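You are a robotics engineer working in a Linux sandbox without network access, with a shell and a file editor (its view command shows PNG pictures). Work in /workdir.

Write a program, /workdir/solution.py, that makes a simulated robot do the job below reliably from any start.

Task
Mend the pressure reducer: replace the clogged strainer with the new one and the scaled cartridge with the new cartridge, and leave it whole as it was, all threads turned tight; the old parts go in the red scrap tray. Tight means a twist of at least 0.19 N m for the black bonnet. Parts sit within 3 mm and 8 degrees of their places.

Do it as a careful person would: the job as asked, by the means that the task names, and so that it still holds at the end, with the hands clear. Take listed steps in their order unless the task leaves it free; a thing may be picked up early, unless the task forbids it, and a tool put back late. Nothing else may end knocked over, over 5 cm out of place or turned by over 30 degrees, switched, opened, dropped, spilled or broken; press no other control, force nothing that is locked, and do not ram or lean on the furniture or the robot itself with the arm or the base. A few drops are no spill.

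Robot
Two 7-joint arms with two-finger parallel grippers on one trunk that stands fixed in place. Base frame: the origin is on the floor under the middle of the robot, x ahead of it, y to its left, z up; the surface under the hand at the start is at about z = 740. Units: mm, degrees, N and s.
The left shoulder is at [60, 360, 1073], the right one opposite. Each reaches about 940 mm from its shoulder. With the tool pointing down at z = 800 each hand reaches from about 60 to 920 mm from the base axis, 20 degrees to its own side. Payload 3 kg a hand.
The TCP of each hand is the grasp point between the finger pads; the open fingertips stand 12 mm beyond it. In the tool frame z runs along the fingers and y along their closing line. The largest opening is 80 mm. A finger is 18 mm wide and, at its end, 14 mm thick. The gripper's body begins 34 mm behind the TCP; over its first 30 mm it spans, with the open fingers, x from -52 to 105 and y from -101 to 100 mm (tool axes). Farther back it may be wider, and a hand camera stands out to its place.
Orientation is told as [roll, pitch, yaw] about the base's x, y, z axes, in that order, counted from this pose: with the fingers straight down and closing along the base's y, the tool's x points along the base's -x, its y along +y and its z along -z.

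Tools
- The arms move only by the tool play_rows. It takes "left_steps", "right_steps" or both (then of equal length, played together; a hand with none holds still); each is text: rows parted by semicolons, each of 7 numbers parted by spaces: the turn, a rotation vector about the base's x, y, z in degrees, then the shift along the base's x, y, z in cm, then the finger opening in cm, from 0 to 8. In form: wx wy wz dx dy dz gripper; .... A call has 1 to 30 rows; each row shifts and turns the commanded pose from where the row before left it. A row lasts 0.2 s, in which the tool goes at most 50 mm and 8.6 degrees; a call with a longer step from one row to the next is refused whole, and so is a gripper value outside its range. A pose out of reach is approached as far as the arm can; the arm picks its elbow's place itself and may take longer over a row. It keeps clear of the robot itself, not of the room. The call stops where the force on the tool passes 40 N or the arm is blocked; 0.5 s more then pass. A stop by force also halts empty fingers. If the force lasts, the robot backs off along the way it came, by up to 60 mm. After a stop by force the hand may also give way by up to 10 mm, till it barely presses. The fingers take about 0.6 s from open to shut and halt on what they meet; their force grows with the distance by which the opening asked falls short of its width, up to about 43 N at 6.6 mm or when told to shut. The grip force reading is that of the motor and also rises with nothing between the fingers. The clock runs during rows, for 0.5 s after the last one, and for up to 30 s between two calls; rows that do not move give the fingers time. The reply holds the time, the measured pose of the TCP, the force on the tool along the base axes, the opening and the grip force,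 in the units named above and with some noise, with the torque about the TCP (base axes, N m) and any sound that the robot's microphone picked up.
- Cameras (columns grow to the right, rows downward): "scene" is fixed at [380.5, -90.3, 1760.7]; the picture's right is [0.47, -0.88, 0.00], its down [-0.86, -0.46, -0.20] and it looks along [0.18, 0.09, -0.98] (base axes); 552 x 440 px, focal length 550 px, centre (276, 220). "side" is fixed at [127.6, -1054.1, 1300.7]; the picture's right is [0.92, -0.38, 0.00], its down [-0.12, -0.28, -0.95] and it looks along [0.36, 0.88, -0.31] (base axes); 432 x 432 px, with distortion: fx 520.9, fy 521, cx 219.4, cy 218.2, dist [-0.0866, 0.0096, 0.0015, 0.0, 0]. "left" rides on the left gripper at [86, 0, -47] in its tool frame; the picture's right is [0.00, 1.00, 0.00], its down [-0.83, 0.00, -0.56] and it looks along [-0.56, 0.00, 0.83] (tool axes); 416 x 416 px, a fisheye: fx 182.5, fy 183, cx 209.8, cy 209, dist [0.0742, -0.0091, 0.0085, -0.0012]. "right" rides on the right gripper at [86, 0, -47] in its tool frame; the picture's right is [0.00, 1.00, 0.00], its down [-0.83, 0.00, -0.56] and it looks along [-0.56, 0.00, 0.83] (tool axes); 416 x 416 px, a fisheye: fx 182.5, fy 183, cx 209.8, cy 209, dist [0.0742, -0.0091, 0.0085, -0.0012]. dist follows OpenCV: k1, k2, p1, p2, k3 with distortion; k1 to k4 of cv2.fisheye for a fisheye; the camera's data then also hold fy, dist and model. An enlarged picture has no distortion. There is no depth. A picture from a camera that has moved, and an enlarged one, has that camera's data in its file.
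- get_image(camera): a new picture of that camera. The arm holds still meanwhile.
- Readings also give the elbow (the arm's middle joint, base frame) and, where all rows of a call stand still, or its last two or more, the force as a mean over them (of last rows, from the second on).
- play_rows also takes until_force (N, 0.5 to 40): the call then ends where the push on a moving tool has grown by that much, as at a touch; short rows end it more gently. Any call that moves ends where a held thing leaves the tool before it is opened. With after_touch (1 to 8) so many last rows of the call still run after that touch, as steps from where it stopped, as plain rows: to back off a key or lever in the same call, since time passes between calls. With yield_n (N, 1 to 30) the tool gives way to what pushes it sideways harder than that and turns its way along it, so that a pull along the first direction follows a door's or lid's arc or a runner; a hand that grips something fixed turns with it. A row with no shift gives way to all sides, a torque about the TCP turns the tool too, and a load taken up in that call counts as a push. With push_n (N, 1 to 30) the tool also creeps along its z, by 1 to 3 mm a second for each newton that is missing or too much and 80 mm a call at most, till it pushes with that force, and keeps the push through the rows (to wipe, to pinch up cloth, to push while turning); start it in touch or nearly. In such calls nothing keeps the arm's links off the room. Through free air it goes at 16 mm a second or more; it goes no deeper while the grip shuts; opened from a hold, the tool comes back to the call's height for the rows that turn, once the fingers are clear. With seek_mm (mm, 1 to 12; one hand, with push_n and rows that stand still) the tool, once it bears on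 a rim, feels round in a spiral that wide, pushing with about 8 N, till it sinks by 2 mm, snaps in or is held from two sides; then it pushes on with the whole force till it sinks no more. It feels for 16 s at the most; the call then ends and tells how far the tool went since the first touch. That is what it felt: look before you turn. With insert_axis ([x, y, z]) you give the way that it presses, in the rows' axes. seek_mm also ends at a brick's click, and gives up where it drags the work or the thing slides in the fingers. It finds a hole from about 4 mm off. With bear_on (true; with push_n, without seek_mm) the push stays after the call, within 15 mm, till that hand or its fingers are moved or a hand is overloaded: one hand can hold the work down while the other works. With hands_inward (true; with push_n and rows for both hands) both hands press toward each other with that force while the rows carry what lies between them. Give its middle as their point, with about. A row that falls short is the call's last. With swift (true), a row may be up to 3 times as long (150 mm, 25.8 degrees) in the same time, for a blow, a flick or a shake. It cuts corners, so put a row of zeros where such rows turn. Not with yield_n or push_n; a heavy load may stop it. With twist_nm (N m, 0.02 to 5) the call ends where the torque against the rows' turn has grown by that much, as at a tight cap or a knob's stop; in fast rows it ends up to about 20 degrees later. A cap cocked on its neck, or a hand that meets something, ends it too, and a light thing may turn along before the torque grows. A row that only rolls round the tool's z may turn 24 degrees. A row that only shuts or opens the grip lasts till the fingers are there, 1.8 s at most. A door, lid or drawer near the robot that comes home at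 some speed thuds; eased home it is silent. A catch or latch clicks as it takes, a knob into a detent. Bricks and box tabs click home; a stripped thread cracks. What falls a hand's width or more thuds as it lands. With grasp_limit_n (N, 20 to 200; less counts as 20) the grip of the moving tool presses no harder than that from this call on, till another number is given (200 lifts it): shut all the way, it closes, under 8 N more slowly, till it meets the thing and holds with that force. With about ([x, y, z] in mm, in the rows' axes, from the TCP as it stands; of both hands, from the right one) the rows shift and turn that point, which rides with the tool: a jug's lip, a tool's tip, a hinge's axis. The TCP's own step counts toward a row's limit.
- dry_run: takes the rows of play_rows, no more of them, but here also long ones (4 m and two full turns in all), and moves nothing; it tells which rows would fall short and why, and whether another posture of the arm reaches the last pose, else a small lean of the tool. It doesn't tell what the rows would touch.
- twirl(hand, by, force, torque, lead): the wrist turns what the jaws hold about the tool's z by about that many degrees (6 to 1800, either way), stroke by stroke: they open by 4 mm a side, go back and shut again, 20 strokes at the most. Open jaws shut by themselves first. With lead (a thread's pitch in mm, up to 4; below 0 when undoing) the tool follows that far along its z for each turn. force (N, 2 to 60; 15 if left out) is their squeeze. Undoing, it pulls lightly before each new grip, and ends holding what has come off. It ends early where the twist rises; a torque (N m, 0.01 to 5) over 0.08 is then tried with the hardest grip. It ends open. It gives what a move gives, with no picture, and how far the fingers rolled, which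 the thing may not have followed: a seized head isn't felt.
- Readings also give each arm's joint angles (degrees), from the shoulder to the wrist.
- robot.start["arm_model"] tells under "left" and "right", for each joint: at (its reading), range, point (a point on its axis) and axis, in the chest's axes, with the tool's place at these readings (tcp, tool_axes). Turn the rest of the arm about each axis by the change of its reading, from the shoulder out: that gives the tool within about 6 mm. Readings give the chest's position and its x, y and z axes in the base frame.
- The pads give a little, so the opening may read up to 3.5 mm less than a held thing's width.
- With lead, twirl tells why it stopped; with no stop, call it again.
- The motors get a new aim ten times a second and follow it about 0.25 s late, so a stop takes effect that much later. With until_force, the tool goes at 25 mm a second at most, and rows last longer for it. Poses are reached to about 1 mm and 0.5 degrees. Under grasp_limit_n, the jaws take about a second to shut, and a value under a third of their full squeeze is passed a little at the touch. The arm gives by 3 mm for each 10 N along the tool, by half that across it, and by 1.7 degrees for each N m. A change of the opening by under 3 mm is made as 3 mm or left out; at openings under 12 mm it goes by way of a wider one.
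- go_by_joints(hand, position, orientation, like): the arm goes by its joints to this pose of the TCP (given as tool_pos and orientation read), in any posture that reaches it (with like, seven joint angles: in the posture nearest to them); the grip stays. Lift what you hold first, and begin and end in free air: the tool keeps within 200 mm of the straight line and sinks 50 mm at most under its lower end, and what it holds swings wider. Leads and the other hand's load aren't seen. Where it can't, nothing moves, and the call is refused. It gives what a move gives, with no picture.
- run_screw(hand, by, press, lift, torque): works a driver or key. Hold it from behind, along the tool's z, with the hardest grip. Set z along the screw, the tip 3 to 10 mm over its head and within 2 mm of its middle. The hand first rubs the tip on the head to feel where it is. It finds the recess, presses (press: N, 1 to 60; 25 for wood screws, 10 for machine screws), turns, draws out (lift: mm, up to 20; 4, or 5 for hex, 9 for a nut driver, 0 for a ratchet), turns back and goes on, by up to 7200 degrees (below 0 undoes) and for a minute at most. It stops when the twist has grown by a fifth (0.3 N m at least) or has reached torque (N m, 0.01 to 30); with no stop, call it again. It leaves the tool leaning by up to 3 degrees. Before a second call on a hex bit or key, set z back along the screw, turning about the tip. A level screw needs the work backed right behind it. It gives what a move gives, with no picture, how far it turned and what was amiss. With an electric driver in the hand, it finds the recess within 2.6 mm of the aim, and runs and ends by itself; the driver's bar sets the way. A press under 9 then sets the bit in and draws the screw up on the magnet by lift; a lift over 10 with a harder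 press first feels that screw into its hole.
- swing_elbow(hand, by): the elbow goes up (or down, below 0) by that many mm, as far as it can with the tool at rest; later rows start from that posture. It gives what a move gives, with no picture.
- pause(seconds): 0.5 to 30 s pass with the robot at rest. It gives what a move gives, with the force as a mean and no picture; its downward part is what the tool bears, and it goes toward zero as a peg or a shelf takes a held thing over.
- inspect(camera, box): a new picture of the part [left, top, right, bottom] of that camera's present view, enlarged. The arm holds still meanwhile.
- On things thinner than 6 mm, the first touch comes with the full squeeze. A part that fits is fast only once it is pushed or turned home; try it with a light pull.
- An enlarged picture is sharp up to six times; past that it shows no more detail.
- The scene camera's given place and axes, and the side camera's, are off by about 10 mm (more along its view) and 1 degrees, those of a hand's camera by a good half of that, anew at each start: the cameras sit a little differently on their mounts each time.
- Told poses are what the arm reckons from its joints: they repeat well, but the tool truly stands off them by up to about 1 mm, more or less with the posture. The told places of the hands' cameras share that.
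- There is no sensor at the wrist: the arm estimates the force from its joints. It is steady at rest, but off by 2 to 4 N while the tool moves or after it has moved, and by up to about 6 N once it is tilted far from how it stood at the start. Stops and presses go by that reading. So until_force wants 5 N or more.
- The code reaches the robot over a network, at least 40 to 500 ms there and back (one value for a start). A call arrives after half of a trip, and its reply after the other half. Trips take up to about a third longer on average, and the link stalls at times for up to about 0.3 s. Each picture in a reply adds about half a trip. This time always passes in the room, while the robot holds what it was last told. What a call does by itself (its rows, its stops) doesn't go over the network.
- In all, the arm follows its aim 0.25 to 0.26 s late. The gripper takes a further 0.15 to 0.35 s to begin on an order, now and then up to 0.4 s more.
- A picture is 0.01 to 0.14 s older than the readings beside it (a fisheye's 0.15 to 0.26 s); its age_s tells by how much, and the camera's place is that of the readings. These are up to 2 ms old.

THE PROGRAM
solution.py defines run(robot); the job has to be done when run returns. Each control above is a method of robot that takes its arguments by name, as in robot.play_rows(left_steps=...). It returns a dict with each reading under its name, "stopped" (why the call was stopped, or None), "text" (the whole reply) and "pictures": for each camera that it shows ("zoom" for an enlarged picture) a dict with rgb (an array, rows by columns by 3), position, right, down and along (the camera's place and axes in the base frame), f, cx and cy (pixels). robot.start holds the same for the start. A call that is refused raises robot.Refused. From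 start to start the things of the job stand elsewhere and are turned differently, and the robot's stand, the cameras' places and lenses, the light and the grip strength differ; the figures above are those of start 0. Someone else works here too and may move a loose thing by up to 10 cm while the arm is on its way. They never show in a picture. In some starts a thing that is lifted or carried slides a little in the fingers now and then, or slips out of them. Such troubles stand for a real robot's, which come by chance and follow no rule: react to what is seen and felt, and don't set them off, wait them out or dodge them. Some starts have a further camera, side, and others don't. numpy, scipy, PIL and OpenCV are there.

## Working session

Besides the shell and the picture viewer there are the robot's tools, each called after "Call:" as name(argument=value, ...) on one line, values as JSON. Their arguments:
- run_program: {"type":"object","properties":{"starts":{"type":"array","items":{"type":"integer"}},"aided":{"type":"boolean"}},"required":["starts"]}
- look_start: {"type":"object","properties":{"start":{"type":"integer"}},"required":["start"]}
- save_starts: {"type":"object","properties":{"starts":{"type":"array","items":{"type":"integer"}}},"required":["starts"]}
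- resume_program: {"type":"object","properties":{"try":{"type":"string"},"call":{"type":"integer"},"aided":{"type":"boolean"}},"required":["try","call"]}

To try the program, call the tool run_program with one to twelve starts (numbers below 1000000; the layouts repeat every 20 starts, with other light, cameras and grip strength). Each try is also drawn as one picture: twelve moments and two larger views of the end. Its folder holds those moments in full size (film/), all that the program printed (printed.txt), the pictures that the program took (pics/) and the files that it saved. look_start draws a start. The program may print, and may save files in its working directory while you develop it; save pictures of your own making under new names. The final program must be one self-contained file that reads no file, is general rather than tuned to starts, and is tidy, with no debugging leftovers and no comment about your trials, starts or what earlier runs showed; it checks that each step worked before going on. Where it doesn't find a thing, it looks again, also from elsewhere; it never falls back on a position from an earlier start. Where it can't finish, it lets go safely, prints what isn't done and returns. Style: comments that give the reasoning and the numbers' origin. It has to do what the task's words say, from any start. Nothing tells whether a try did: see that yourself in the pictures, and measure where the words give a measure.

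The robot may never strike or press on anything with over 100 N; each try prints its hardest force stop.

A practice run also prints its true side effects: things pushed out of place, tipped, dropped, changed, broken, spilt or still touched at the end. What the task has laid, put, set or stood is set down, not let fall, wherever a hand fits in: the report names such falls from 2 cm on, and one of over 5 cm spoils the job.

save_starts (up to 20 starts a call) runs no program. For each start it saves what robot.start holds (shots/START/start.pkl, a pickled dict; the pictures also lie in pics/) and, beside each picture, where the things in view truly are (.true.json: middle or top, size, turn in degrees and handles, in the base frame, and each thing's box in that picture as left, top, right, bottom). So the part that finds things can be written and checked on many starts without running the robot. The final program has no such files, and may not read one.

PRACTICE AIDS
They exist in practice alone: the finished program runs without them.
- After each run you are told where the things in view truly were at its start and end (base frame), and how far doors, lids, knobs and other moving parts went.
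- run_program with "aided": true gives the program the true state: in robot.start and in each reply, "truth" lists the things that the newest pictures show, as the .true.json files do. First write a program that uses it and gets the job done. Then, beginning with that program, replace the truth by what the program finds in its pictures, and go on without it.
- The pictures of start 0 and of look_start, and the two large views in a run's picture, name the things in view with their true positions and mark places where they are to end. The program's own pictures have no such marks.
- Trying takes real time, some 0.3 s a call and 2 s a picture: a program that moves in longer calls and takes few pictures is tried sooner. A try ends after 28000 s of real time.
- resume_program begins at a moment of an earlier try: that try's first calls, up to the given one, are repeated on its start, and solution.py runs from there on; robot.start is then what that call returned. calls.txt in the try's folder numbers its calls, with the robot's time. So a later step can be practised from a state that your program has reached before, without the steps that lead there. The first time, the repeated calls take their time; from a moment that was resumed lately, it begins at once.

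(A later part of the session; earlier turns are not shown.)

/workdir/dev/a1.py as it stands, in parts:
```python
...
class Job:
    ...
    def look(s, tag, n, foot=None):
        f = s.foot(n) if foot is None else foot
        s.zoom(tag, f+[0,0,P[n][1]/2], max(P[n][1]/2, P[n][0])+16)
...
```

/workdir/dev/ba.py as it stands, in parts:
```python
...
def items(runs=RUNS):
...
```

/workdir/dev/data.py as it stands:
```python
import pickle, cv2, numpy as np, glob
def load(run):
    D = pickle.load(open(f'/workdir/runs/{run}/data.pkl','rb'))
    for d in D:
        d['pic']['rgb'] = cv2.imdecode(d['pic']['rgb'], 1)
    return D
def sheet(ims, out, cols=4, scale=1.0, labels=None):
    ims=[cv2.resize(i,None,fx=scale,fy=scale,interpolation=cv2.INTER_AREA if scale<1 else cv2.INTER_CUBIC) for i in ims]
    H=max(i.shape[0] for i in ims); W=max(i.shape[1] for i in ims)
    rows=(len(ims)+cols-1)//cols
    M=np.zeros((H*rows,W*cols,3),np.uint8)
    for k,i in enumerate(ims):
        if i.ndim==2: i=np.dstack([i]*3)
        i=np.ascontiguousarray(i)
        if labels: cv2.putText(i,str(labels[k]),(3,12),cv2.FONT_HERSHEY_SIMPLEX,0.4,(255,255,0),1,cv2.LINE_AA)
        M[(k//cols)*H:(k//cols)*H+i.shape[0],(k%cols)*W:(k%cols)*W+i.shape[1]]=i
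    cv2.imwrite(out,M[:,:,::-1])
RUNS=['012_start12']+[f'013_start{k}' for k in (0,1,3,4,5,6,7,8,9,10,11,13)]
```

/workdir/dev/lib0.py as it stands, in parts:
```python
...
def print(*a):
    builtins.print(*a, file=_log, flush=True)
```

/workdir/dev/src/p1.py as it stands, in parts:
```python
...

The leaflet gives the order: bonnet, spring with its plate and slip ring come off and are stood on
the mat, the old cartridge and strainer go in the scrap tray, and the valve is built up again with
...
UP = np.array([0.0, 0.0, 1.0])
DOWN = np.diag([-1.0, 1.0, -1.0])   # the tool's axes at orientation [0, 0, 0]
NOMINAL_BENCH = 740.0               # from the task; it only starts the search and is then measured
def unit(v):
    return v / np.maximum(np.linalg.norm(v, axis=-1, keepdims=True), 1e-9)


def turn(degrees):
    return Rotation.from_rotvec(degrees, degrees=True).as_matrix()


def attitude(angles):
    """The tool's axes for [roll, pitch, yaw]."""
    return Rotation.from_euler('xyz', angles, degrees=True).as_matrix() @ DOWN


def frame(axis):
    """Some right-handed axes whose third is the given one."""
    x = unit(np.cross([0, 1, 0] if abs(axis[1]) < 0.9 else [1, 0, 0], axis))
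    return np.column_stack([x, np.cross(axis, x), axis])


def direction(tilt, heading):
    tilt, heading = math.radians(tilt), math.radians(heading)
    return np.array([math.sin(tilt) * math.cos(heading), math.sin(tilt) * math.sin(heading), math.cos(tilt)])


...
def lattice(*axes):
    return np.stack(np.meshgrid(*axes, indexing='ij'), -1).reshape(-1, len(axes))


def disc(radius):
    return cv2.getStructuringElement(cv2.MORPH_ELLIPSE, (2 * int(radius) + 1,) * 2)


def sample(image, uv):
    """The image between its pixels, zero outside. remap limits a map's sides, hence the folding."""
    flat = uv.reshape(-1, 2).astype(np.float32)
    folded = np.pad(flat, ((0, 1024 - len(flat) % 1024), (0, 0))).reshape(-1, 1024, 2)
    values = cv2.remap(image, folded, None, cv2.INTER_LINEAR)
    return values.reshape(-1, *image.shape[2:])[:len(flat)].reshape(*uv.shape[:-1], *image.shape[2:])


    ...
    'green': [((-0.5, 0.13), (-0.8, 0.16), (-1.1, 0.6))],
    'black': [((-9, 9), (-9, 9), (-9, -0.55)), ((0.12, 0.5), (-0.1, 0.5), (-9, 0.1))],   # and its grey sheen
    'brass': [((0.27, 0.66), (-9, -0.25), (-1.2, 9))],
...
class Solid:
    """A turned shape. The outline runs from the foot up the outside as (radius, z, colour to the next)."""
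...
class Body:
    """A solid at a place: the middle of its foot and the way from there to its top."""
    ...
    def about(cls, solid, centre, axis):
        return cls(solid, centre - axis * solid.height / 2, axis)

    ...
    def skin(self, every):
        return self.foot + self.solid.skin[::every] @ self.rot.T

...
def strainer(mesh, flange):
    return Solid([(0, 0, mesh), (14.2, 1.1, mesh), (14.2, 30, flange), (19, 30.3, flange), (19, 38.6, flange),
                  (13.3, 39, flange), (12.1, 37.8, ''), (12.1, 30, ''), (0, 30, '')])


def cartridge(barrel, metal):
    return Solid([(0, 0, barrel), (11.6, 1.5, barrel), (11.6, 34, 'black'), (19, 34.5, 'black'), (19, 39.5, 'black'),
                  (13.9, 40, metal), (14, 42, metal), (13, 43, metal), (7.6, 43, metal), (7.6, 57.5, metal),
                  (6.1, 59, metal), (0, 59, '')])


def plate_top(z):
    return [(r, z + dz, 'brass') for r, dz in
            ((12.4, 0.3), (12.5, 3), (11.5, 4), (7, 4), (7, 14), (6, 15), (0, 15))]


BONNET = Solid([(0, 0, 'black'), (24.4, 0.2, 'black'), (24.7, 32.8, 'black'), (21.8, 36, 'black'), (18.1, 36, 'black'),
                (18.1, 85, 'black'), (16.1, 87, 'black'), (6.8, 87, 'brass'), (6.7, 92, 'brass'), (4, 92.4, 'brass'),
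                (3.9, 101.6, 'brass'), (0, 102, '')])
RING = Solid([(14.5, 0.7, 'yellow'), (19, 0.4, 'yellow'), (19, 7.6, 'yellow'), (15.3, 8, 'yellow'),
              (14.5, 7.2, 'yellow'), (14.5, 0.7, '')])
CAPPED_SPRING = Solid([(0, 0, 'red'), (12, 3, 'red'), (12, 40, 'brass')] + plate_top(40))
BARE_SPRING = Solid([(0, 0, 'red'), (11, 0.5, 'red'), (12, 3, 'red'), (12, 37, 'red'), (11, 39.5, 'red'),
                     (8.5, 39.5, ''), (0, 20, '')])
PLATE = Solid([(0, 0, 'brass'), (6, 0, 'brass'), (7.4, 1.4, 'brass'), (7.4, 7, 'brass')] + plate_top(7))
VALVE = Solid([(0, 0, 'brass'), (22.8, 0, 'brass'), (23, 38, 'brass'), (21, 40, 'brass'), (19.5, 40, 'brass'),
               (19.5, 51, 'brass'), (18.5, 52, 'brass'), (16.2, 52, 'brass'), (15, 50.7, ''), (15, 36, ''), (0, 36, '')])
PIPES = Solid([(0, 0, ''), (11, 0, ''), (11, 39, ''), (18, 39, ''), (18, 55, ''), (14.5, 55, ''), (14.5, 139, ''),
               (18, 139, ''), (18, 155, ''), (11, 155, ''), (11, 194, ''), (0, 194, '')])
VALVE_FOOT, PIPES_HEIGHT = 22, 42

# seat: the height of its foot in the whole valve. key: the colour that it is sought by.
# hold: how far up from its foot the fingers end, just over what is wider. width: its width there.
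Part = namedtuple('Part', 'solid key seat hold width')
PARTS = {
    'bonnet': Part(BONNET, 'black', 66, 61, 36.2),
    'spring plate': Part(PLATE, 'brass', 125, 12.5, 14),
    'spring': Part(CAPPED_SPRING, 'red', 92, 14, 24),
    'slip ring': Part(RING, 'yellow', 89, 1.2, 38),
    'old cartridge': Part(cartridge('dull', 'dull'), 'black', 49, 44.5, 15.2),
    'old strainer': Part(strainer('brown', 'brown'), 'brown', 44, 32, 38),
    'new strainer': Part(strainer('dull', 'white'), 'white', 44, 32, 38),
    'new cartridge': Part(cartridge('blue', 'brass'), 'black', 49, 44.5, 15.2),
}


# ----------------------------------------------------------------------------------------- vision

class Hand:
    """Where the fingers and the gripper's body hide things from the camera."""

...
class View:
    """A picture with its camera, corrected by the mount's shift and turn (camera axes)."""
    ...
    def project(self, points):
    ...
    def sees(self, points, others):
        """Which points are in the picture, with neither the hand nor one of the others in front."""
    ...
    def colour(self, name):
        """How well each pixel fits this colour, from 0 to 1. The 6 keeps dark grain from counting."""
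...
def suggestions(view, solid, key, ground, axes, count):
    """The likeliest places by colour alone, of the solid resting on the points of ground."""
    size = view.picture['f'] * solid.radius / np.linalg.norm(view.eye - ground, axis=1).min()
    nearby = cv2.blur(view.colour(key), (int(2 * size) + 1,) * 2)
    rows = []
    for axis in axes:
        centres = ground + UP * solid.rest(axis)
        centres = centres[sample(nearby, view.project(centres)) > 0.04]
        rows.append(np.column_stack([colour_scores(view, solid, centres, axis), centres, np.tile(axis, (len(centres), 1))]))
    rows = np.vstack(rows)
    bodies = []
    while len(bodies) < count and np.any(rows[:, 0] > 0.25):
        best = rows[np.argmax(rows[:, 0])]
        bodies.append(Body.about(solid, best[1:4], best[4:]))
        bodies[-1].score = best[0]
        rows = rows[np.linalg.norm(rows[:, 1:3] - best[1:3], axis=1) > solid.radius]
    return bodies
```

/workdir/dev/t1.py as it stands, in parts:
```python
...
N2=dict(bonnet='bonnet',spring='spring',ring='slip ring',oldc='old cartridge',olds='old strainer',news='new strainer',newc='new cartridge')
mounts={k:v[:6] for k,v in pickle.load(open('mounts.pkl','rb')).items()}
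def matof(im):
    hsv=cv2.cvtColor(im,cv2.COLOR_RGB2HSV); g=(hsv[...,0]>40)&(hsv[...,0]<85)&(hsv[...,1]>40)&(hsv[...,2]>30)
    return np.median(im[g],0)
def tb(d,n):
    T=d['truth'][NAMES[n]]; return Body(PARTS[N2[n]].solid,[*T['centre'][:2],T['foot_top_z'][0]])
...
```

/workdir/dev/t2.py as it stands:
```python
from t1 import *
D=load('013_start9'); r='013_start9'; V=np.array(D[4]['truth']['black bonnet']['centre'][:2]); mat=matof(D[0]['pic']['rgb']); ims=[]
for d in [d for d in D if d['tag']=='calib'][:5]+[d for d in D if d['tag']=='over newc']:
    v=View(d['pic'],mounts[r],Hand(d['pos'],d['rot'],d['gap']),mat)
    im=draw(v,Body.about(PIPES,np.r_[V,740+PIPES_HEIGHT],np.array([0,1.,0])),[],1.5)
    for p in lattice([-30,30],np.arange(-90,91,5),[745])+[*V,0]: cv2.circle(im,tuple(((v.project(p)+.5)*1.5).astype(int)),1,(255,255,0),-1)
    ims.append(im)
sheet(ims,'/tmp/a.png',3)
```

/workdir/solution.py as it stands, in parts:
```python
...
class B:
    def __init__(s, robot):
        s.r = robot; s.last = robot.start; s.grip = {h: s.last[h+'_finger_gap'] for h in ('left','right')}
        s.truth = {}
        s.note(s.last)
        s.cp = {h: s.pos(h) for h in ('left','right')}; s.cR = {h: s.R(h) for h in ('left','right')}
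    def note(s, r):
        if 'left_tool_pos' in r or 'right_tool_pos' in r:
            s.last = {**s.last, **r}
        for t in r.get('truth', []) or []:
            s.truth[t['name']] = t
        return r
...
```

View /tmp/a.png

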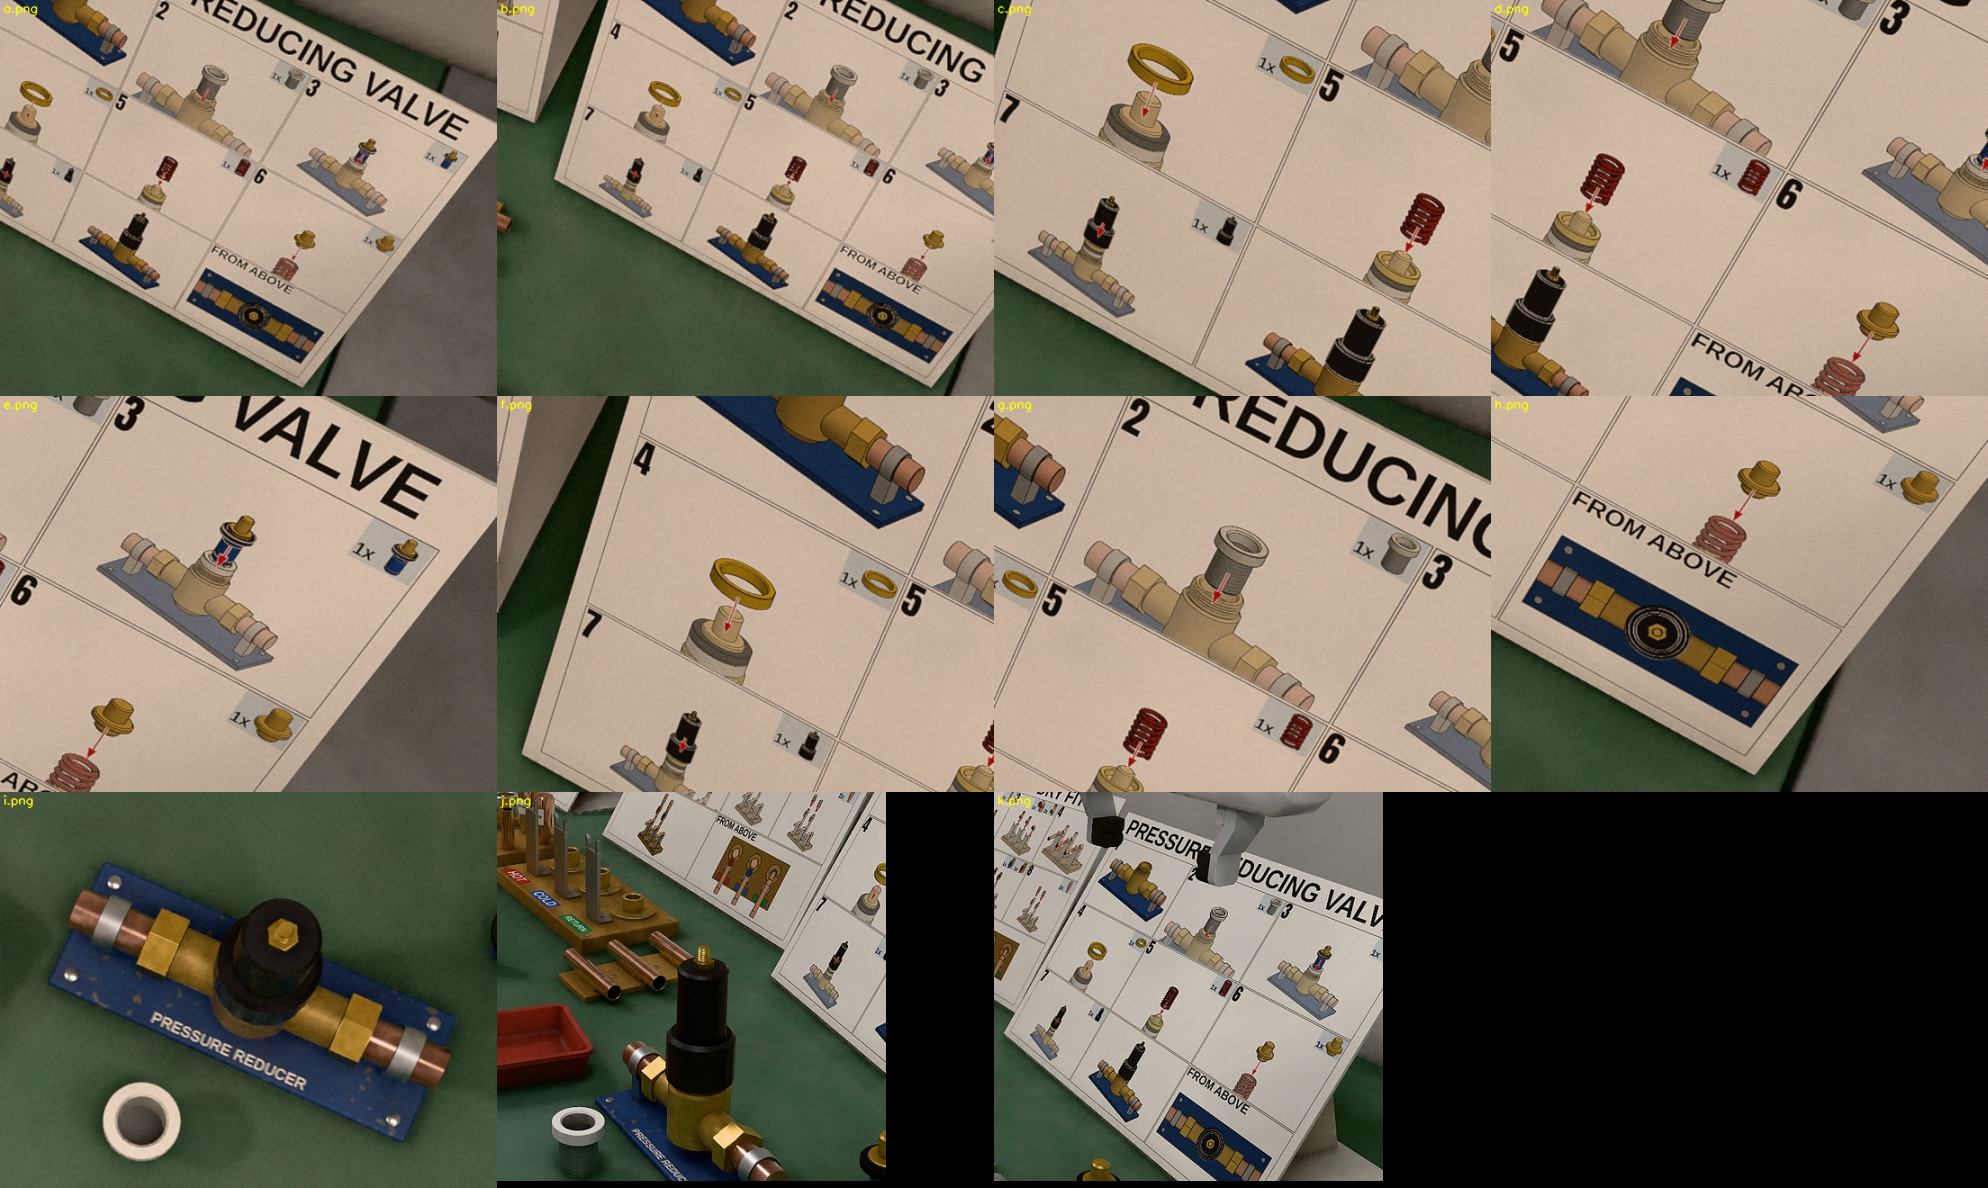

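```bash
cd /workdir/dev; export OMP_NUM_THREADS=1 OPENBLAS_NUM_THREADS=1; sed -i 's/764/762/' t1.py t2.py; cat > t3.py <<'E'
from t1 import *
for r in RUNS:
    D=load(r); V=np.array(D[4]['truth']['black bonnet']['centre'][:2]); mat=matof(D[0]['pic']['rgb'])
    for tag,mount in (('survey0',np.zeros(6)),('survey1',mounts[r])):
        d=[d for d in D if d['tag']==tag][0]
        v=View(d['pic'],mount,Hand(d['pos'],d['rot'],d['gap']),mat)
        out=[]
        t0=time.time()
        for n in (('bonnet',) if tag=='survey0' else ('news','newc')):
            p=PARTS[N2[n]]
            g=lattice(np.arange(300,850,4.),np.arange(-450,450,4.),[740+(66 if n=='bonnet' else 0)])
            S=suggestions(v,p.solid,p.key,g,[UP],4); t=tb(d if tag!='survey0' else D[4],n)
            out.append(n+' '+' '.join('%.2f(%d)'%(b.score,np.linalg.norm(b.foot-t.foot)) for b in S))
        print(r,tag,' | '.join(out),round(time.time()-t0,2))
E
python t3.py; python t1.py
```

```text
012_start12 survey0 bonnet 0.82(3) 0.53(200) 0.51(283) 0.48(263) 0.11
012_start12 survey1 news 0.88(4) 0.82(365) 0.76(444) 0.76(330) | newc 0.60(130) 0.57(76) 0.48(95) 0.46(148) 0.14
013_start0 survey0 bonnet 0.88(1) 0.51(298) 0.49(177) 0.49(41) 0.07
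013_start0 survey1 news 0.89(5) 0.79(516) 0.78(486) 0.77(535) | newc 0.78(1) 0.59(77) 0.58(107) 0.49(80) 0.1
013_start1 survey0 bonnet 0.72(12) 0.53(255) 0.51(133) 0.50(135) 0.06
013_start1 survey1 news 0.89(3) 0.79(585) 0.78(557) 0.77(606) | newc 0.71(2) 0.62(168) 0.57(120) 0.56(138) 0.13
013_start3 survey0 bonnet 0.82(1) 0.56(177) 0.53(295) 0.50(321) 0.06
013_start3 survey1 news 0.80(6) 0.79(555) 0.78(617) 0.76(580) | newc 0.64(2) 0.61(207) 0.55(169) 0.53(186) 0.11
013_start4 survey0 bonnet 0.69(11) 0.53(331) 0.49(357) 0.49(21) 0.06
013_start4 survey1 news 0.90(2) 0.79(525) 0.78(499) 0.76(565) | newc 0.62(172) 0.51(117) 0.49(147) 0.49(1) 0.1
013_start5 survey0 bonnet 0.76(5) 0.51(261) 0.48(287) 0.46(397) 0.06
013_start5 survey1 news 0.84(4) 0.80(481) 0.76(532) 0.76(365) | newc 0.67(2) 0.63(175) 0.59(167) 0.51(166) 0.14
013_start6 survey0 bonnet 0.86(4) 0.48(366) 0.45(374) 0.44(461) 0.06
013_start6 survey1 news 0.79(5) 0.76(383) 0.76(334) 0.76(265) | newc 0.69(2) 0.59(219) 0.58(144) 0.43(239) 0.11
013_start7 survey0 bonnet 0.77(5) 0.52(229) 0.45(187) 0.45(23) 0.07
013_start7 survey1 news 0.91(2) 0.81(460) 0.75(499) 0.75(436) | newc 0.63(124) 0.61(89) 0.52(139) 0.48(104) 0.1
013_start8 survey0 bonnet 0.88(5) 0.53(29) 0.51(207) 0.49(262) 0.06
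013_start8 survey1 news 0.89(1) 0.80(531) 0.78(509) 0.77(570) | newc 0.65(188) 0.58(1) 0.57(108) 0.51(148) 0.12
013_start9 survey0 bonnet 0.72(7) 0.53(209) 0.53(343) 0.49(370) 0.08
013_start9 survey1 news 0.85(2) 0.81(360) 0.78(454) 0.77(556) | newc 0.63(174) 0.60(236) 0.55(3) 0.53(205) 0.14
013_start10 survey0 bonnet 0.76(7) 0.52(328) 0.49(354) 0.49(183) 0.06
013_start10 survey1 news 0.84(3) 0.81(427) 0.78(442) 0.77(410) | newc 0.82(1) 0.59(136) 0.57(161) 0.44(136) 0.1
013_start11 survey0 bonnet 0.73(11) 0.53(200) 0.51(14) 0.46(286) 0.06
013_start11 survey1 news 0.88(5) 0.80(287) 0.80(319) 0.78(321) | newc 0.67(1) 0.63(189) 0.58(152) 0.54(161) 0.11
013_start13 survey0 bonnet 0.78(4) 0.57(200) 0.49(26) 0.49(288) 0.06
013_start13 survey1 news 0.90(2) 0.81(488) 0.78(461) 0.76(499) | newc 0.80(2) 0.58(166) 0.58(103) 0.51(132) 0.09
time per fit 0.18150949955782628 12
body         11 sc 0.45 0.42 like 0.91 0.85 mean [0.2  0.01 0.02] sd [0.33 0.22 0.15] tilt 0.5 0.8 foot [0.25 0.03 0.02] [0.42 0.33 0.15]
bonnet       108 sc 0.63 0.54 like 0.81 0.59 mean [-0.02 -0.02 -0.15] sd [0.54 0.4  0.43] tilt 0.2 3.3 foot [-0.17 -0.   -0.15] [0.73 0.45 0.42]
bonnet held  63 sc 0.61 0.56 like 0.83 0.62 mean [-0.12  0.08 -0.16] sd [0.54 0.47 0.36] tilt 0.3 0.9 foot [-0.27  0.11 -0.16] [0.65 0.5  0.36]
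newc         20 sc 0.72 0.66 like 0.89 0.83 mean [-0.2  -0.07  0.43] sd [0.5  0.35 0.37] tilt 0.1 0.4 foot [-0.15 -0.08  0.43] [0.53 0.36 0.37]
newc held    30 sc 0.71 0.66 like 0.91 0.84 mean [-0.31 -0.08  0.15] sd [0.37 0.38 0.43] tilt 0.4 0.7 foot [-0.36 -0.13  0.15] [0.41 0.42 0.43]
news         21 sc 0.72 0.59 like 0.92 0.55 mean [ 0.05 -0.25 -0.13] sd [0.29 0.46 0.24] tilt 0.1 0.2 foot [ 0.05 -0.25 -0.13] [0.3  0.47 0.24]
news held    31 sc 0.64 0.59 like 0.89 0.77 mean [ 0.08 -0.16 -0.21] sd [0.46 0.34 0.32] tilt 0.4 0.9 foot [ 0.08 -0.1  -0.21] [0.5  0.34 0.32]
oldc         22 sc 0.54 0.27 like 0.6 0.29 mean [0.09 0.   0.18] sd [0.31 0.34 0.27] tilt 0.1 0.3 foot [0.14 0.   0.18] [0.33 0.35 0.27]
oldc held    33 sc 0.63 0.39 like 0.68 0.39 mean [0.07 0.08 0.06] sd [0.41 0.39 0.35] tilt 0.4 0.8 foot [0.19 0.06 0.06] [0.39 0.41 0.34]
olds         22 sc 0.67 0.61 like 0.86 0.65 mean [0.04 0.08 0.18] sd [0.29 0.35 0.27] tilt 0.1 0.3 foot [0.   0.09 0.18] [0.3  0.37 0.27]
olds held    33 sc 0.6 0.51 like 0.85 0.72 mean [-0.13  0.07 -0.05] sd [0.43 0.42 0.29] tilt 0.4 0.9 foot [-0.22  0.09 -0.05] [0.47 0.41 0.29]
ring         42 sc 0.74 0.0 like 0.9 0.0 mean [ 0.06 -0.05  0.09] sd [0.41 0.76 0.51] tilt 0.2 1.8 foot [ 0.06 -0.05  0.09] [0.4  0.76 0.51]
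ring held    61 sc 0.66 0.52 like 0.92 0.71 mean [ 0.02 -0.12  0.05] sd [0.45 0.37 0.33] tilt 0.2 0.6 foot [ 0.02 -0.13  0.05] [0.45 0.37 0.33]
spring       41 sc 0.67 0.58 like 0.83 0.64 mean [ 0.18  0.02 -0.11] sd [0.46 0.43 0.35] tilt 0.4 1.1 foot [ 0.17  0.12 -0.11] [0.47 0.48 0.35]
spring held  61 sc 0.6 0.47 like 0.82 0.58 mean [-0.12  0.01  0.04] sd [0.63 0.52 0.42] tilt 0.4 1.2 foot [-0.15  0.06  0.04] [0.61 0.53 0.42]
```

```bash
cd /workdir/dev; export OMP_NUM_THREADS=1 OPENBLAS_NUM_THREADS=1; cat > t4.py <<'E'
from t1 import *
ims=[];lab=[]
for r in RUNS:
    D=load(r); V=np.array(D[4]['truth']['black bonnet']['centre'][:2]); mat=matof(D[0]['pic']['rgb'])
    for d in D:
        if d['tag'] in ('before oldc',):
            v=View(d['pic'],mounts[r],Hand(d['pos'],d['rot'],d['gap']),mat); t=tb(d,'oldc'); o=[tb(d,'olds'),Body(VALVE,[*V,762])]
            b=t; every = len(b.solid.skin) // 700 + 1
            points, paint = b.skin(every), b.solid.paint[::every]; seen=v.sees(points,[b,*o])
            sh={c:round(float(sample(v.colour(c), v.project(points[seen & (paint == c)])).mean()),2) for c in b.solid.colours}
            tones=[np.percentile(sample(t_, v.project(points[seen & (paint == 'black')])),[20,50,80]).round(2) for t_ in v.maps['tones']]
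            print(r,sh,tones, mat)
            ims.append(d['pic']['rgb']); lab.append(r+str(sh))
sheet(ims,'/tmp/a.png',4,.9,lab)
E
python t4.py
```

```text
012_start12 {'black': 0.67, 'dull': 1.0} [array([0.25, 0.27, 0.29]), array([-0.16, -0.06,  0.01]), array([-0.5 , -0.37, -0.18])] [ 87. 107.  81.]
013_start1 {'black': 0.57, 'dull': 1.0} [array([0.26, 0.36, 0.42]), array([-0.29, -0.12, -0.04]), array([-0.64, -0.38, -0.28])] [75. 93. 69.]
013_start3 {'black': 0.66, 'dull': 1.0} [array([0.29, 0.35, 0.37]), array([-0.08,  0.02,  0.05]), array([-0.33, -0.1 ,  0.05])] [56. 81. 60.]
013_start5 {'black': 0.73, 'dull': 1.0} [array([0.26, 0.31, 0.35]), array([-0.2 , -0.08, -0.  ]), array([-0.74, -0.47, -0.34])] [ 81. 105.  83.]
013_start6 {'black': 0.78, 'dull': 0.99} [array([0.23, 0.27, 0.29]), array([-0.2 , -0.07, -0.01]), array([-0.74, -0.51, -0.32])] [ 85. 110.  86.]
013_start7 {'black': 0.55, 'dull': 0.97} [array([0.26, 0.3 , 0.33]), array([-0.27, -0.19, -0.06]), array([-0.59, -0.45, -0.3 ])] [83. 99. 74.]
013_start8 {'black': 0.69, 'dull': 1.0} [array([0.29, 0.31, 0.34]), array([-0.15, -0.05,  0.02]), array([-0.53, -0.36, -0.2 ])] [73. 94. 73.]
013_start9 {'black': 0.57, 'dull': 1.0} [array([0.27, 0.29, 0.35]), array([-0.21, -0.09, -0.01]), array([-0.48, -0.24, -0.13])] [ 86. 108.  84.]
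013_start10 {'black': 0.76, 'dull': 0.99} [array([0.24, 0.3 , 0.32]), array([-0.23, -0.09, -0.01]), array([-0.81, -0.54, -0.41])] [ 89. 114.  89.]
013_start11 {'black': 0.45, 'dull': 1.0} [array([0.26, 0.32, 0.35]), array([-0.34, -0.23, -0.09]), array([-0.58, -0.44, -0.33])] [ 88. 108.  76.]
013_start13 {'black': 0.63, 'dull': 1.0} [array([0.27, 0.29, 0.32]), array([-0.14, -0.03,  0.02]), array([-0.35, -0.21, -0.05])] [65. 84. 64.]
```

View /tmp/a.png

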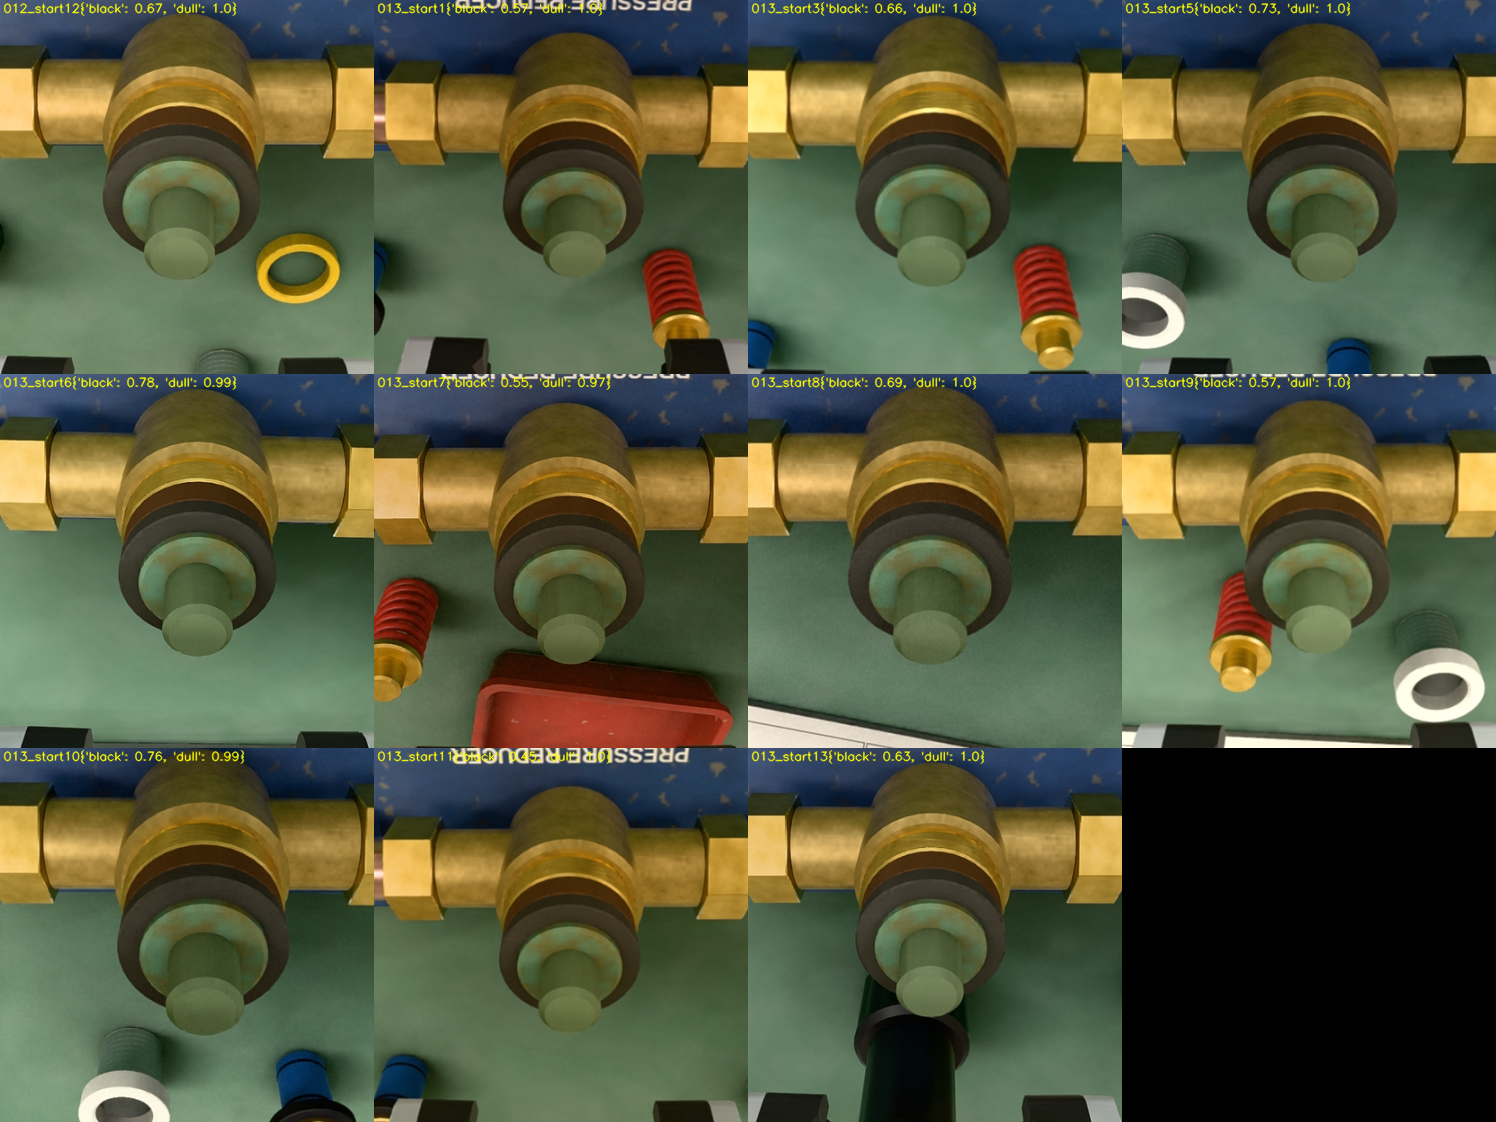

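```bash
cd /workdir/dev; export OMP_NUM_THREADS=1 OPENBLAS_NUM_THREADS=1; python - <<'E'
from data import *
D=load('013_start1')
for d in D[:12]:
    p=d['pic']; print(d['tag'], p['rgb'].shape, np.round(p['along']@d['rot'],3) if 'along' in p else None, round(p['f'],1), round(p['cx'],1), round(p['cy'],1), p.get('model'), [k for k in p if k not in ('rgb','position','right','down','along','f','cx','cy')])
E
cat ../runs/013_start1/calls.txt | head -30; tail -30 ../runs/013_start1/log.txt
```

```text
survey0 (416, 416, 3) [-0.563  0.001  0.827] 182.5 209.8 209.0 fisheye ['fy', 'dist', 'model', 'age_s']
scene (440, 552, 3) [-0.286 -0.176  0.942] 482.9 276.0 220.0 None ['age_s']
survey1 (416, 416, 3) [-0.561 -0.     0.828] 182.5 209.8 209.0 fisheye ['fy', 'dist', 'model', 'age_s']
survey1z (416, 416, 3) [-0.561 -0.     0.828] 224.7 209.8 372.6 None ['age_s']
calib (416, 416, 3) [-0.562 -0.     0.827] 451.2 207.1 470.2 None ['age_s']
calib (416, 416, 3) [-0.563  0.     0.826] 444.8 210.3 216.8 None ['age_s']
calib (416, 416, 3) [-0.563  0.002  0.827] 445.4 210.3 213.9 None ['age_s']
calib (416, 416, 3) [-0.562  0.002  0.827] 444.8 207.1 216.7 None ['age_s']
calib (416, 416, 3) [-0.562  0.001  0.827] 440.8 208.7 218.2 None ['age_s']
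calib (416, 416, 3) [-0.562  0.     0.827] 260.4 207.3 91.0 None ['age_s']
undo (416, 416, 3) [-0.562  0.001  0.827] 342.5 210.0 122.2 None ['age_s']
undo (416, 416, 3) [-0.562  0.002  0.827] 344.7 208.6 121.8 None ['age_s']
1 2.8 s play_rows
2 5.0 s play_rows
3 5.1 s get_image
4 5.3 s get_image
5 6.5 s play_rows
6 6.6 s get_image
7 6.8 s inspect
8 8.0 s play_rows
9 8.1 s inspect
10 13.6 s play_rows
11 13.7 s inspect
12 17.0 s play_rows
13 17.1 s inspect
14 20.4 s play_rows
15 20.4 s inspect
16 22.9 s play_rows
17 23.0 s inspect
18 24.7 s play_rows
19 24.8 s inspect
20 26.6 s play_rows
21 30.2 s play_rows
22 30.3 s inspect
23 31.9 s play_rows
24 34.5 s play_rows
25 36.3 s play_rows
26 39.9 s play_rows
27 41.1 s play_rows
28 43.7 s play_rows
29 44.9 s play_rows
30 48.5 s play_rows
open t 383.9 [486.5 -35.4 879. ] [0.0, -0.4, -39.1] F [1.  1.3 0.5] T [-0.12  0.18  0.22] gap 48.0 0.0
back t 385.7 [486.6 -34.9 879.4] [0.2, 0.1, 60.5] F [-0.2  0.3 -0.8] T [ 0.1   0.11 -0.04] gap 48.0 0.0
shut t 387.1 [485.9 -34.8 879.3] [0.3, 0.1, 60.0] F [-2.9  1.5  0.4] T [ 0.1   0.08 -0.11] gap 35.8 26.6
  tight t 388.1 [485.9 -34.8 879.3] [0.3, 0.1, 54.9] F [-3.3  2.1 -0.2] T [-0.02 -0.06  0.38] gap 35.8 26.5
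   lag 0.9
  tight t 389.6 [485.3 -35.5 879.4] [0.0, 0.1, 48.9] F [-2.6  0.8  2.1] T [0.06 0.15 0.38] gap 35.5 21.4
   lag 0.9
   yaw -45.0
  tight t 391.3 [485.7 -35.1 879.5] [0.0, 0.2, 43.4] F [-1.8  0.3  1.3] T [0.03 0.35 0.73] gap 35.2 23.2
   lag 1.4
  tight t 392.3 [485.7 -35.1 879.5] [0.0, 0.0, 37.1] F [-1.4  2.7  1.7] T [-0.12  0.17  0.68] gap 35.8 26.7
   lag 1.1
   yaw -45.0
  tight t 394.0 [485.5 -35.2 879.5] [0.0, 0.1, 30.9] F [-3.3  1.3  1.8] T [0.07 0.09 0.58] gap 36.2 23.6
   lag 0.9
  tight t 395.0 [485.6 -35.1 879.6] [0.0, 0.1, 24.8] F [-3.  1.  3.] T [0.   0.18 0.55] gap 36.2 23.4
   lag 0.8
   yaw -45.0
  tight t 396.2 [486.4 -34.7 879.6] [0.0, 0.1, 18.1] F [-1.4  0.4  2.6] T [0.   0.14 0.33] gap 35.5 21.3
   lag 0.1
  tight t 397.7 [486.  -34.8 879.6] [0.0, 0.0, 13.1] F [-2.1 -0.8  2.7] T [ 0.03 -0.06  0.74] gap 35.2 23.6
   lag 1.1
   yaw -45.0
  tight t 398.8 [486.5 -34.8 879.6] [0.0, -0.1, 7.2] F [ 1.1 -0.5  1.5] T [0.19 0.   0.65] gap 35.8 26.3
   lag 1.2
  tight t 400.4 [485.7 -34.7 879.5] [0.0, -0.2, 0.9] F [-0.7 -1.1  2.6] T [0.15 0.18 0.57] gap 36.2 23.4
   lag 0.9
   yaw -45.0
   placed bonnet [485.0, -35.0, 857.0] 0
{'name': 'black bonnet', 'centre': [485.0, -35.0, 857.0], 'size': [49.0, 49.0, 102.0], 'yaw': -45.0, 'tilt': 0, 'foot_top_z': [806.0, 908.0]}
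```

```bash
cd /workdir/dev/src; python - <<'E'
s=open('p1.py').read()
s=s.replace("((0.12, 0.5), (-0.1, 0.5), (-9, 0.1))],   # and its grey sheen","((0.14, 0.5), (-0.35, 0.5), (-9, 0.1))],   # and its grey sheen")
a=s.index("def plate_top(z):"); b=s.index("BONNET = Solid")
s=s[:a].rstrip('\n')+"\n\n\n"+s[b:]
a=s.index("CAPPED_SPRING = Solid"); b=s.index("VALVE = Solid")
s=s[:a]+"""SPRING = Solid([(0, 0, 'red'), (11, 0.5, 'red'), (12, 3, 'red'), (12, 37, 'red'), (11, 39.5, 'red'),
                (8.5, 39.5, ''), (0, 20, '')])
PLATE = Solid([(0, 0, 'brass'), (6, 0, 'brass'), (7.4, 1.4, 'brass'), (7.4, 7, 'brass'), (12.4, 7.3, 'brass'),
               (12.5, 10, 'brass'), (11.5, 11, 'brass'), (7, 11, 'brass'), (7, 21, 'brass'), (6, 22, 'brass'), (0, 22, '')])
"""+s[b:]
a=s.index("VALVE_FOOT, PIPES_HEIGHT"); b=s.index("# ----------------------------------------------------------------------------------------- vision")
s=s[:a]+"""VALVE_FOOT, PIPES_HEIGHT = 22, 42
BASE_HALF, BASE_HEIGHT = np.array([92, 37]), 5            # the blue plate under the valve
TRAY_HALF, TRAY_HEIGHT, TRAY_FLOOR = np.array([57.5, 45]), 28, 4
THREAD_PITCH, THREAD_LENGTH = 2, 7

# key: the colour that it is sought by. seat: the height of its foot in the whole valve, and onto: what
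# guides it there. hold: how far up from its foot the fingers end, just over what is wider; width: there.
Part = namedtuple('Part', 'solid key seat onto hold width')
PARTS = {
    'bonnet': Part(BONNET, 'black', 66, 'valve', 61, 36.2),
    'spring plate': Part(PLATE, 'brass', 125, 'spring', 12.8, 14),
    'spring': Part(SPRING, 'red', 92, 'new cartridge', 14, 24),
    'slip ring': Part(RING, 'yellow', 89, 'new cartridge', 1.6, 38),
    'old cartridge': Part(cartridge('dull', 'dull'), 'black', 49, 'old strainer', 44.8, 15.2),
    'old strainer': Part(strainer('brown', 'brown'), 'brown', 44, 'valve', 32, 38),
    'new strainer': Part(strainer('dull', 'white'), 'white', 44, 'valve', 32, 38),
    'new cartridge': Part(cartridge('blue', 'brass'), 'black', 49, 'new strainer', 44.8, 15.2),
}


"""+s[b:]
s=s.replace("        bodies[-1].score = best[0]\n","")
s=s.replace('''def disc(radius):''','''def within(points, centre, heading, half):
    """How far inside a level rectangle the points lie; below zero outside it."""
    ways = np.column_stack([direction(90, heading), direction(90, heading + 90)])
    return (half - abs((points - centre) @ ways)).min(-1)


def disc(radius):''')
s+='''

def mat_colour(picture):
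    """The middle colour of all that is plainly green (hue 80 to 170 degrees), or None if that is little."""
    green = cv2.inRange(cv2.cvtColor(picture['rgb'], cv2.COLOR_RGB2HSV), (40, 40, 30), (85, 255, 255)) > 0
    return np.median(picture['rgb'][green], 0) if green.mean() > 0.03 else None


def calibrate(sightings):
    """The camera's mount and a point's place, from sightings of that point in many postures."""
    def misfit(unknowns):
        mount, place = unknowns[:6], unknowns[6:]
        # The task puts the mount some 6 mm and 0.6 degrees off, and more along the view.
        errors = [mount / [3, 3, 10, 0.5, 0.5, 0.5]]
        for view, seen in sightings:
            eye = view.picture['position'] + view.told @ mount[:3]
            error = (place - eye) @ view.told @ turn(mount[3:]) - (seen - view.eye) @ view.rot
            errors.append(error / (0.4 + (np.linalg.norm(seen - eye) / 300) ** 2 * np.array([0.3, 0.3, 1.5])))
        return np.concatenate(errors)

    unknowns = optimize.least_squares(misfit, [0] * 6 + list(sightings[-1][1]), loss='soft_l1', f_scale=2).x
    return unknowns[:6], unknowns[6:]


Tray = namedtuple('Tray', 'centre heading')


def fit_tray(view, ground, others):
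    """The tray over the reddest part of the ground, or None if that isn't shaped like it."""
    rim = ground + UP * TRAY_HEIGHT
    red = sample(view.colour('red'), view.project(rim))
    middle = rim.reshape(-1, 3)[np.argmax(cv2.blur(red, (21, 21)))]
    near = np.linalg.norm(rim - middle, axis=-1) < 100
    near[near] = view.sees(rim[near], others)
    rim, red = rim[near], red[near]
    below = (rim - view.eye) / (view.eye[2] - middle[2])

    def covered(place):
        # Sight lines are followed from the rim down to the foot, which is 5 mm smaller all round.
        depth = [within(rim + below * TRAY_HEIGHT * share, [*place[:2], 0], place[2], TRAY_HALF - 5 * share)
                 for share in (0, 0.5, 1)]
        return np.clip(0.5 + np.max(depth, 0) / 6, 0, 1)

    if len(red) < 800:
        return None
    place = min((optimize.least_squares(lambda place: covered(place) - red, [*middle[:2], heading])
                 for heading in (10, 55, 100, 145)), key=lambda result: result.cost).x
    if abs(covered(place) - red).sum() < 0.35 * covered(place).sum():
        return Tray(np.array([*place[:2], middle[2] - TRAY_HEIGHT]), place[2])
    return None
'''
open('p1.py','w').write(s)
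E
cat > p2.py <<'E'


# ------------------------------------------------------------------------------------------- room

def block(low, high, step):
    return lattice(*(np.linspace(a, b, math.ceil((b - a) / step) + 1) for a, b in zip(low, high)))


# The gripper's body, its plug, the camera's stalk, the wrist and the last links, in tool axes. The
# task gives the first 30 mm; the rest was measured in the side camera. All reach 4 mm too far forward.
LINKS = block((-110, -110, -290), (110, 110, -166), 20)
GRIPPER = np.vstack([block((-22, -101, -110), (22, 101, -30), 12), block((-52, -18, -85), (-22, 18, -36), 12),
                     block((22, -18, -100), (115, 18, -36), 12), block((-50, -50, -170), (50, 85, -101), 20),
                     LINKS[np.hypot(LINKS[:, 0], LINKS[:, 1]) < 115]])


def hand_shape(opening):
    """Points of the hand. The fingertips' last 2 mm are left out: they go that near on purpose."""
    finger = np.vstack([block((-9, 0, -2), (9, 14, 10), 7), block((-9, 6, -30), (9, 26, -12), 9)]) + [0, opening / 2, 0]
    return np.vstack([GRIPPER, finger, finger * [1, -1, 1]])


class Room:
    """A map of how high things stand, as it is and with everything grown sideways by 1 to 5 cells."""

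    CELL = 4

    def __init__(self, corner, heights):
        self.corner = corner
        self.grown = np.dstack([cv2.dilate(heights, disc(cells)) for cells in range(6)]) + corner[2]

    @classmethod
    def cells(cls, points, corner, shape):
        return tuple(np.clip((points[..., k] - corner[k]) / cls.CELL + 0.5, 0, shape[k] - 1).astype(int) for k in (0, 1))

    def rise(self, points):
        """How far the points have to rise to clear each of the maps."""
        return (self.grown[self.cells(points, self.corner, self.grown.shape)] - points[..., 2:]).max(-2)

    def clearance(self, points):
        """How far they could stray sideways, up to 20 mm. Below zero they touch, the deeper the lower."""
        rise = self.rise(points)
        return np.where(rise[..., 0] > 0, -rise[..., 0], self.CELL * np.sum(rise[..., 1:] <= 0, -1))


class Bench:
    """The bench round the valve, and where on it the bare mat has been seen."""

    def __init__(self, centre):
        self.centre, self.level = centre, centre[2]
        reach = np.arange(-400, 401, Room.CELL)
        self.ground = (centre + lattice(reach, reach, [0])).reshape(len(reach), len(reach), 3)
        self.bare = np.zeros(self.ground.shape[:2], bool)
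        self.pipe_heading, self.tray = 90, None

    def add(self, view):
        self.bare |= sample(view.colour('green'), view.project(self.ground)) > 0.5

    def vacate(self, body):
        """A part that has been found explains the patch where it and its shadow hide the mat."""
        self.bare |= np.linalg.norm((self.ground - body.centre)[..., :2], axis=-1) < body.solid.radius + 10

    def mat(self):
        """Where the mat is bare, where it is at all, and how far behind the leaflet's foot each cell lies."""
        labels, _ = ndimage.label(ndimage.binary_opening(ndimage.binary_closing(self.bare), disc(1)))
        bare = labels == np.argmax(np.bincount(labels[labels > 0]))
        whole = np.zeros(bare.shape, np.uint8)
        cv2.fillConvexPoly(whole, cv2.convexHull(cv2.findNonZero(bare.astype(np.uint8))), 1)
        # Only the leaflet hides the mat's far side over more than 140 mm.
        columns = np.flatnonzero(bare.any(0))
        far = np.where(bare, self.ground[..., 0], -np.inf).max(0)[columns]
        far = ndimage.grey_closing(ndimage.grey_opening(far, 7), 35)
        return bare, whole > 0, self.ground[..., 0] - np.interp(np.arange(bare.shape[1]), columns, far)

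    def room(self, bodies):
        bare, whole, behind = self.mat()
        # The other job's fittings are up to 40 mm high. The leaflet is 265, and leans back by 0.45 mm a mm.
        heights = np.maximum(40.0 * (whole & ~bare), np.clip(behind / 0.45, 0, 280))
        heights[within(self.ground, self.centre, self.pipe_heading, BASE_HALF) > -8] = BASE_HEIGHT
        if self.tray:
            inside = within(self.ground, *self.tray, TRAY_HALF)
            heights[inside > -12] = 0
            heights[inside > -1] = TRAY_HEIGHT
            heights[inside > 8] = TRAY_FLOOR
        corner = self.ground[0, 0]
        for body in bodies:
            skin = body.skin(5)
            np.maximum.at(heights, Room.cells(skin, corner, heights.shape), skin[:, 2] - self.level)
        return Room(corner, heights.astype(np.float32))


# -------------------------------------------------------------------------------------------- arm

class Trouble(Exception):
    """A step went wrong in a way that a new look and another go can mend."""


class GiveUp(Exception):
    """The job can't be finished."""


class Arm:
    """Moves one hand in straight lines to a place and a [roll, pitch, yaw]."""

    def __init__(self, robot, side):
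        self.robot, self.side, self.opening = robot, side, 80
        self.read(robot.start)
        self.stay()

    def read(self, reply):
        self.pos, self.angles, self.gap, self.torque = (
            np.array(reply[f'{self.side}_{name}'], float) for name in ('tool_pos', 'orientation', 'finger_gap', 'torque'))
        self.angles[2] = (self.angles[2] + 115) % 360 - 115   # the wrist's range lies about a yaw of 65
        self.rot = attitude(self.angles)

    def stay(self):
        self.aim, self.aim_angles, self.aim_rot = self.pos, self.angles, self.rot

    def rows(self, pos, angles, step, swing):
        """Rows from the commanded pose on, and the axes after them. The robot reads two decimals, so
        each row makes up for the rounding before it. A still row at the end lets the arm settle."""
        count = math.ceil(max(np.linalg.norm(pos - self.aim) / step, np.linalg.norm(angles - self.aim_angles) / swing, 1))
        rows, at, rot = [], self.aim, self.aim_rot
        for pose in np.linspace([*self.aim, *self.aim_angles], [*pos, *angles], count + 1)[1:]:
            spin = Rotation.from_matrix(attitude(pose[3:]) @ rot.T).as_rotvec(degrees=True).round(2)
            shift = ((pose[:3] - at) / 10).round(2)
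            at, rot = at + 10 * shift, turn(spin) @ rot
            rows.append([*spin, *shift])
        return rows + [[0] * 6], at, rot

    def steps(self, rows):
        text = '; '.join(' '.join(f'{value:.2f}' for value in (*row, self.opening / 10)) for row in rows)
        return {f'{self.side}_steps': text}

    def play(self, rows, **options):
        """Gives whether the rows ended at a touch or twist that was asked for."""
        for first in range(0, len(rows), 30):
            reply = self.robot.play_rows(**self.steps(rows[first:first + 30]), **options)
            self.read(reply)
            if reply['stopped'] or 'push_n' in options:
                self.stay()
                if 'push_n' in options or 'was asked' in reply['stopped'] or 'amount asked' in reply['stopped']:
                    return True
                raise Trouble(reply['stopped'].split(';')[0])
        return False

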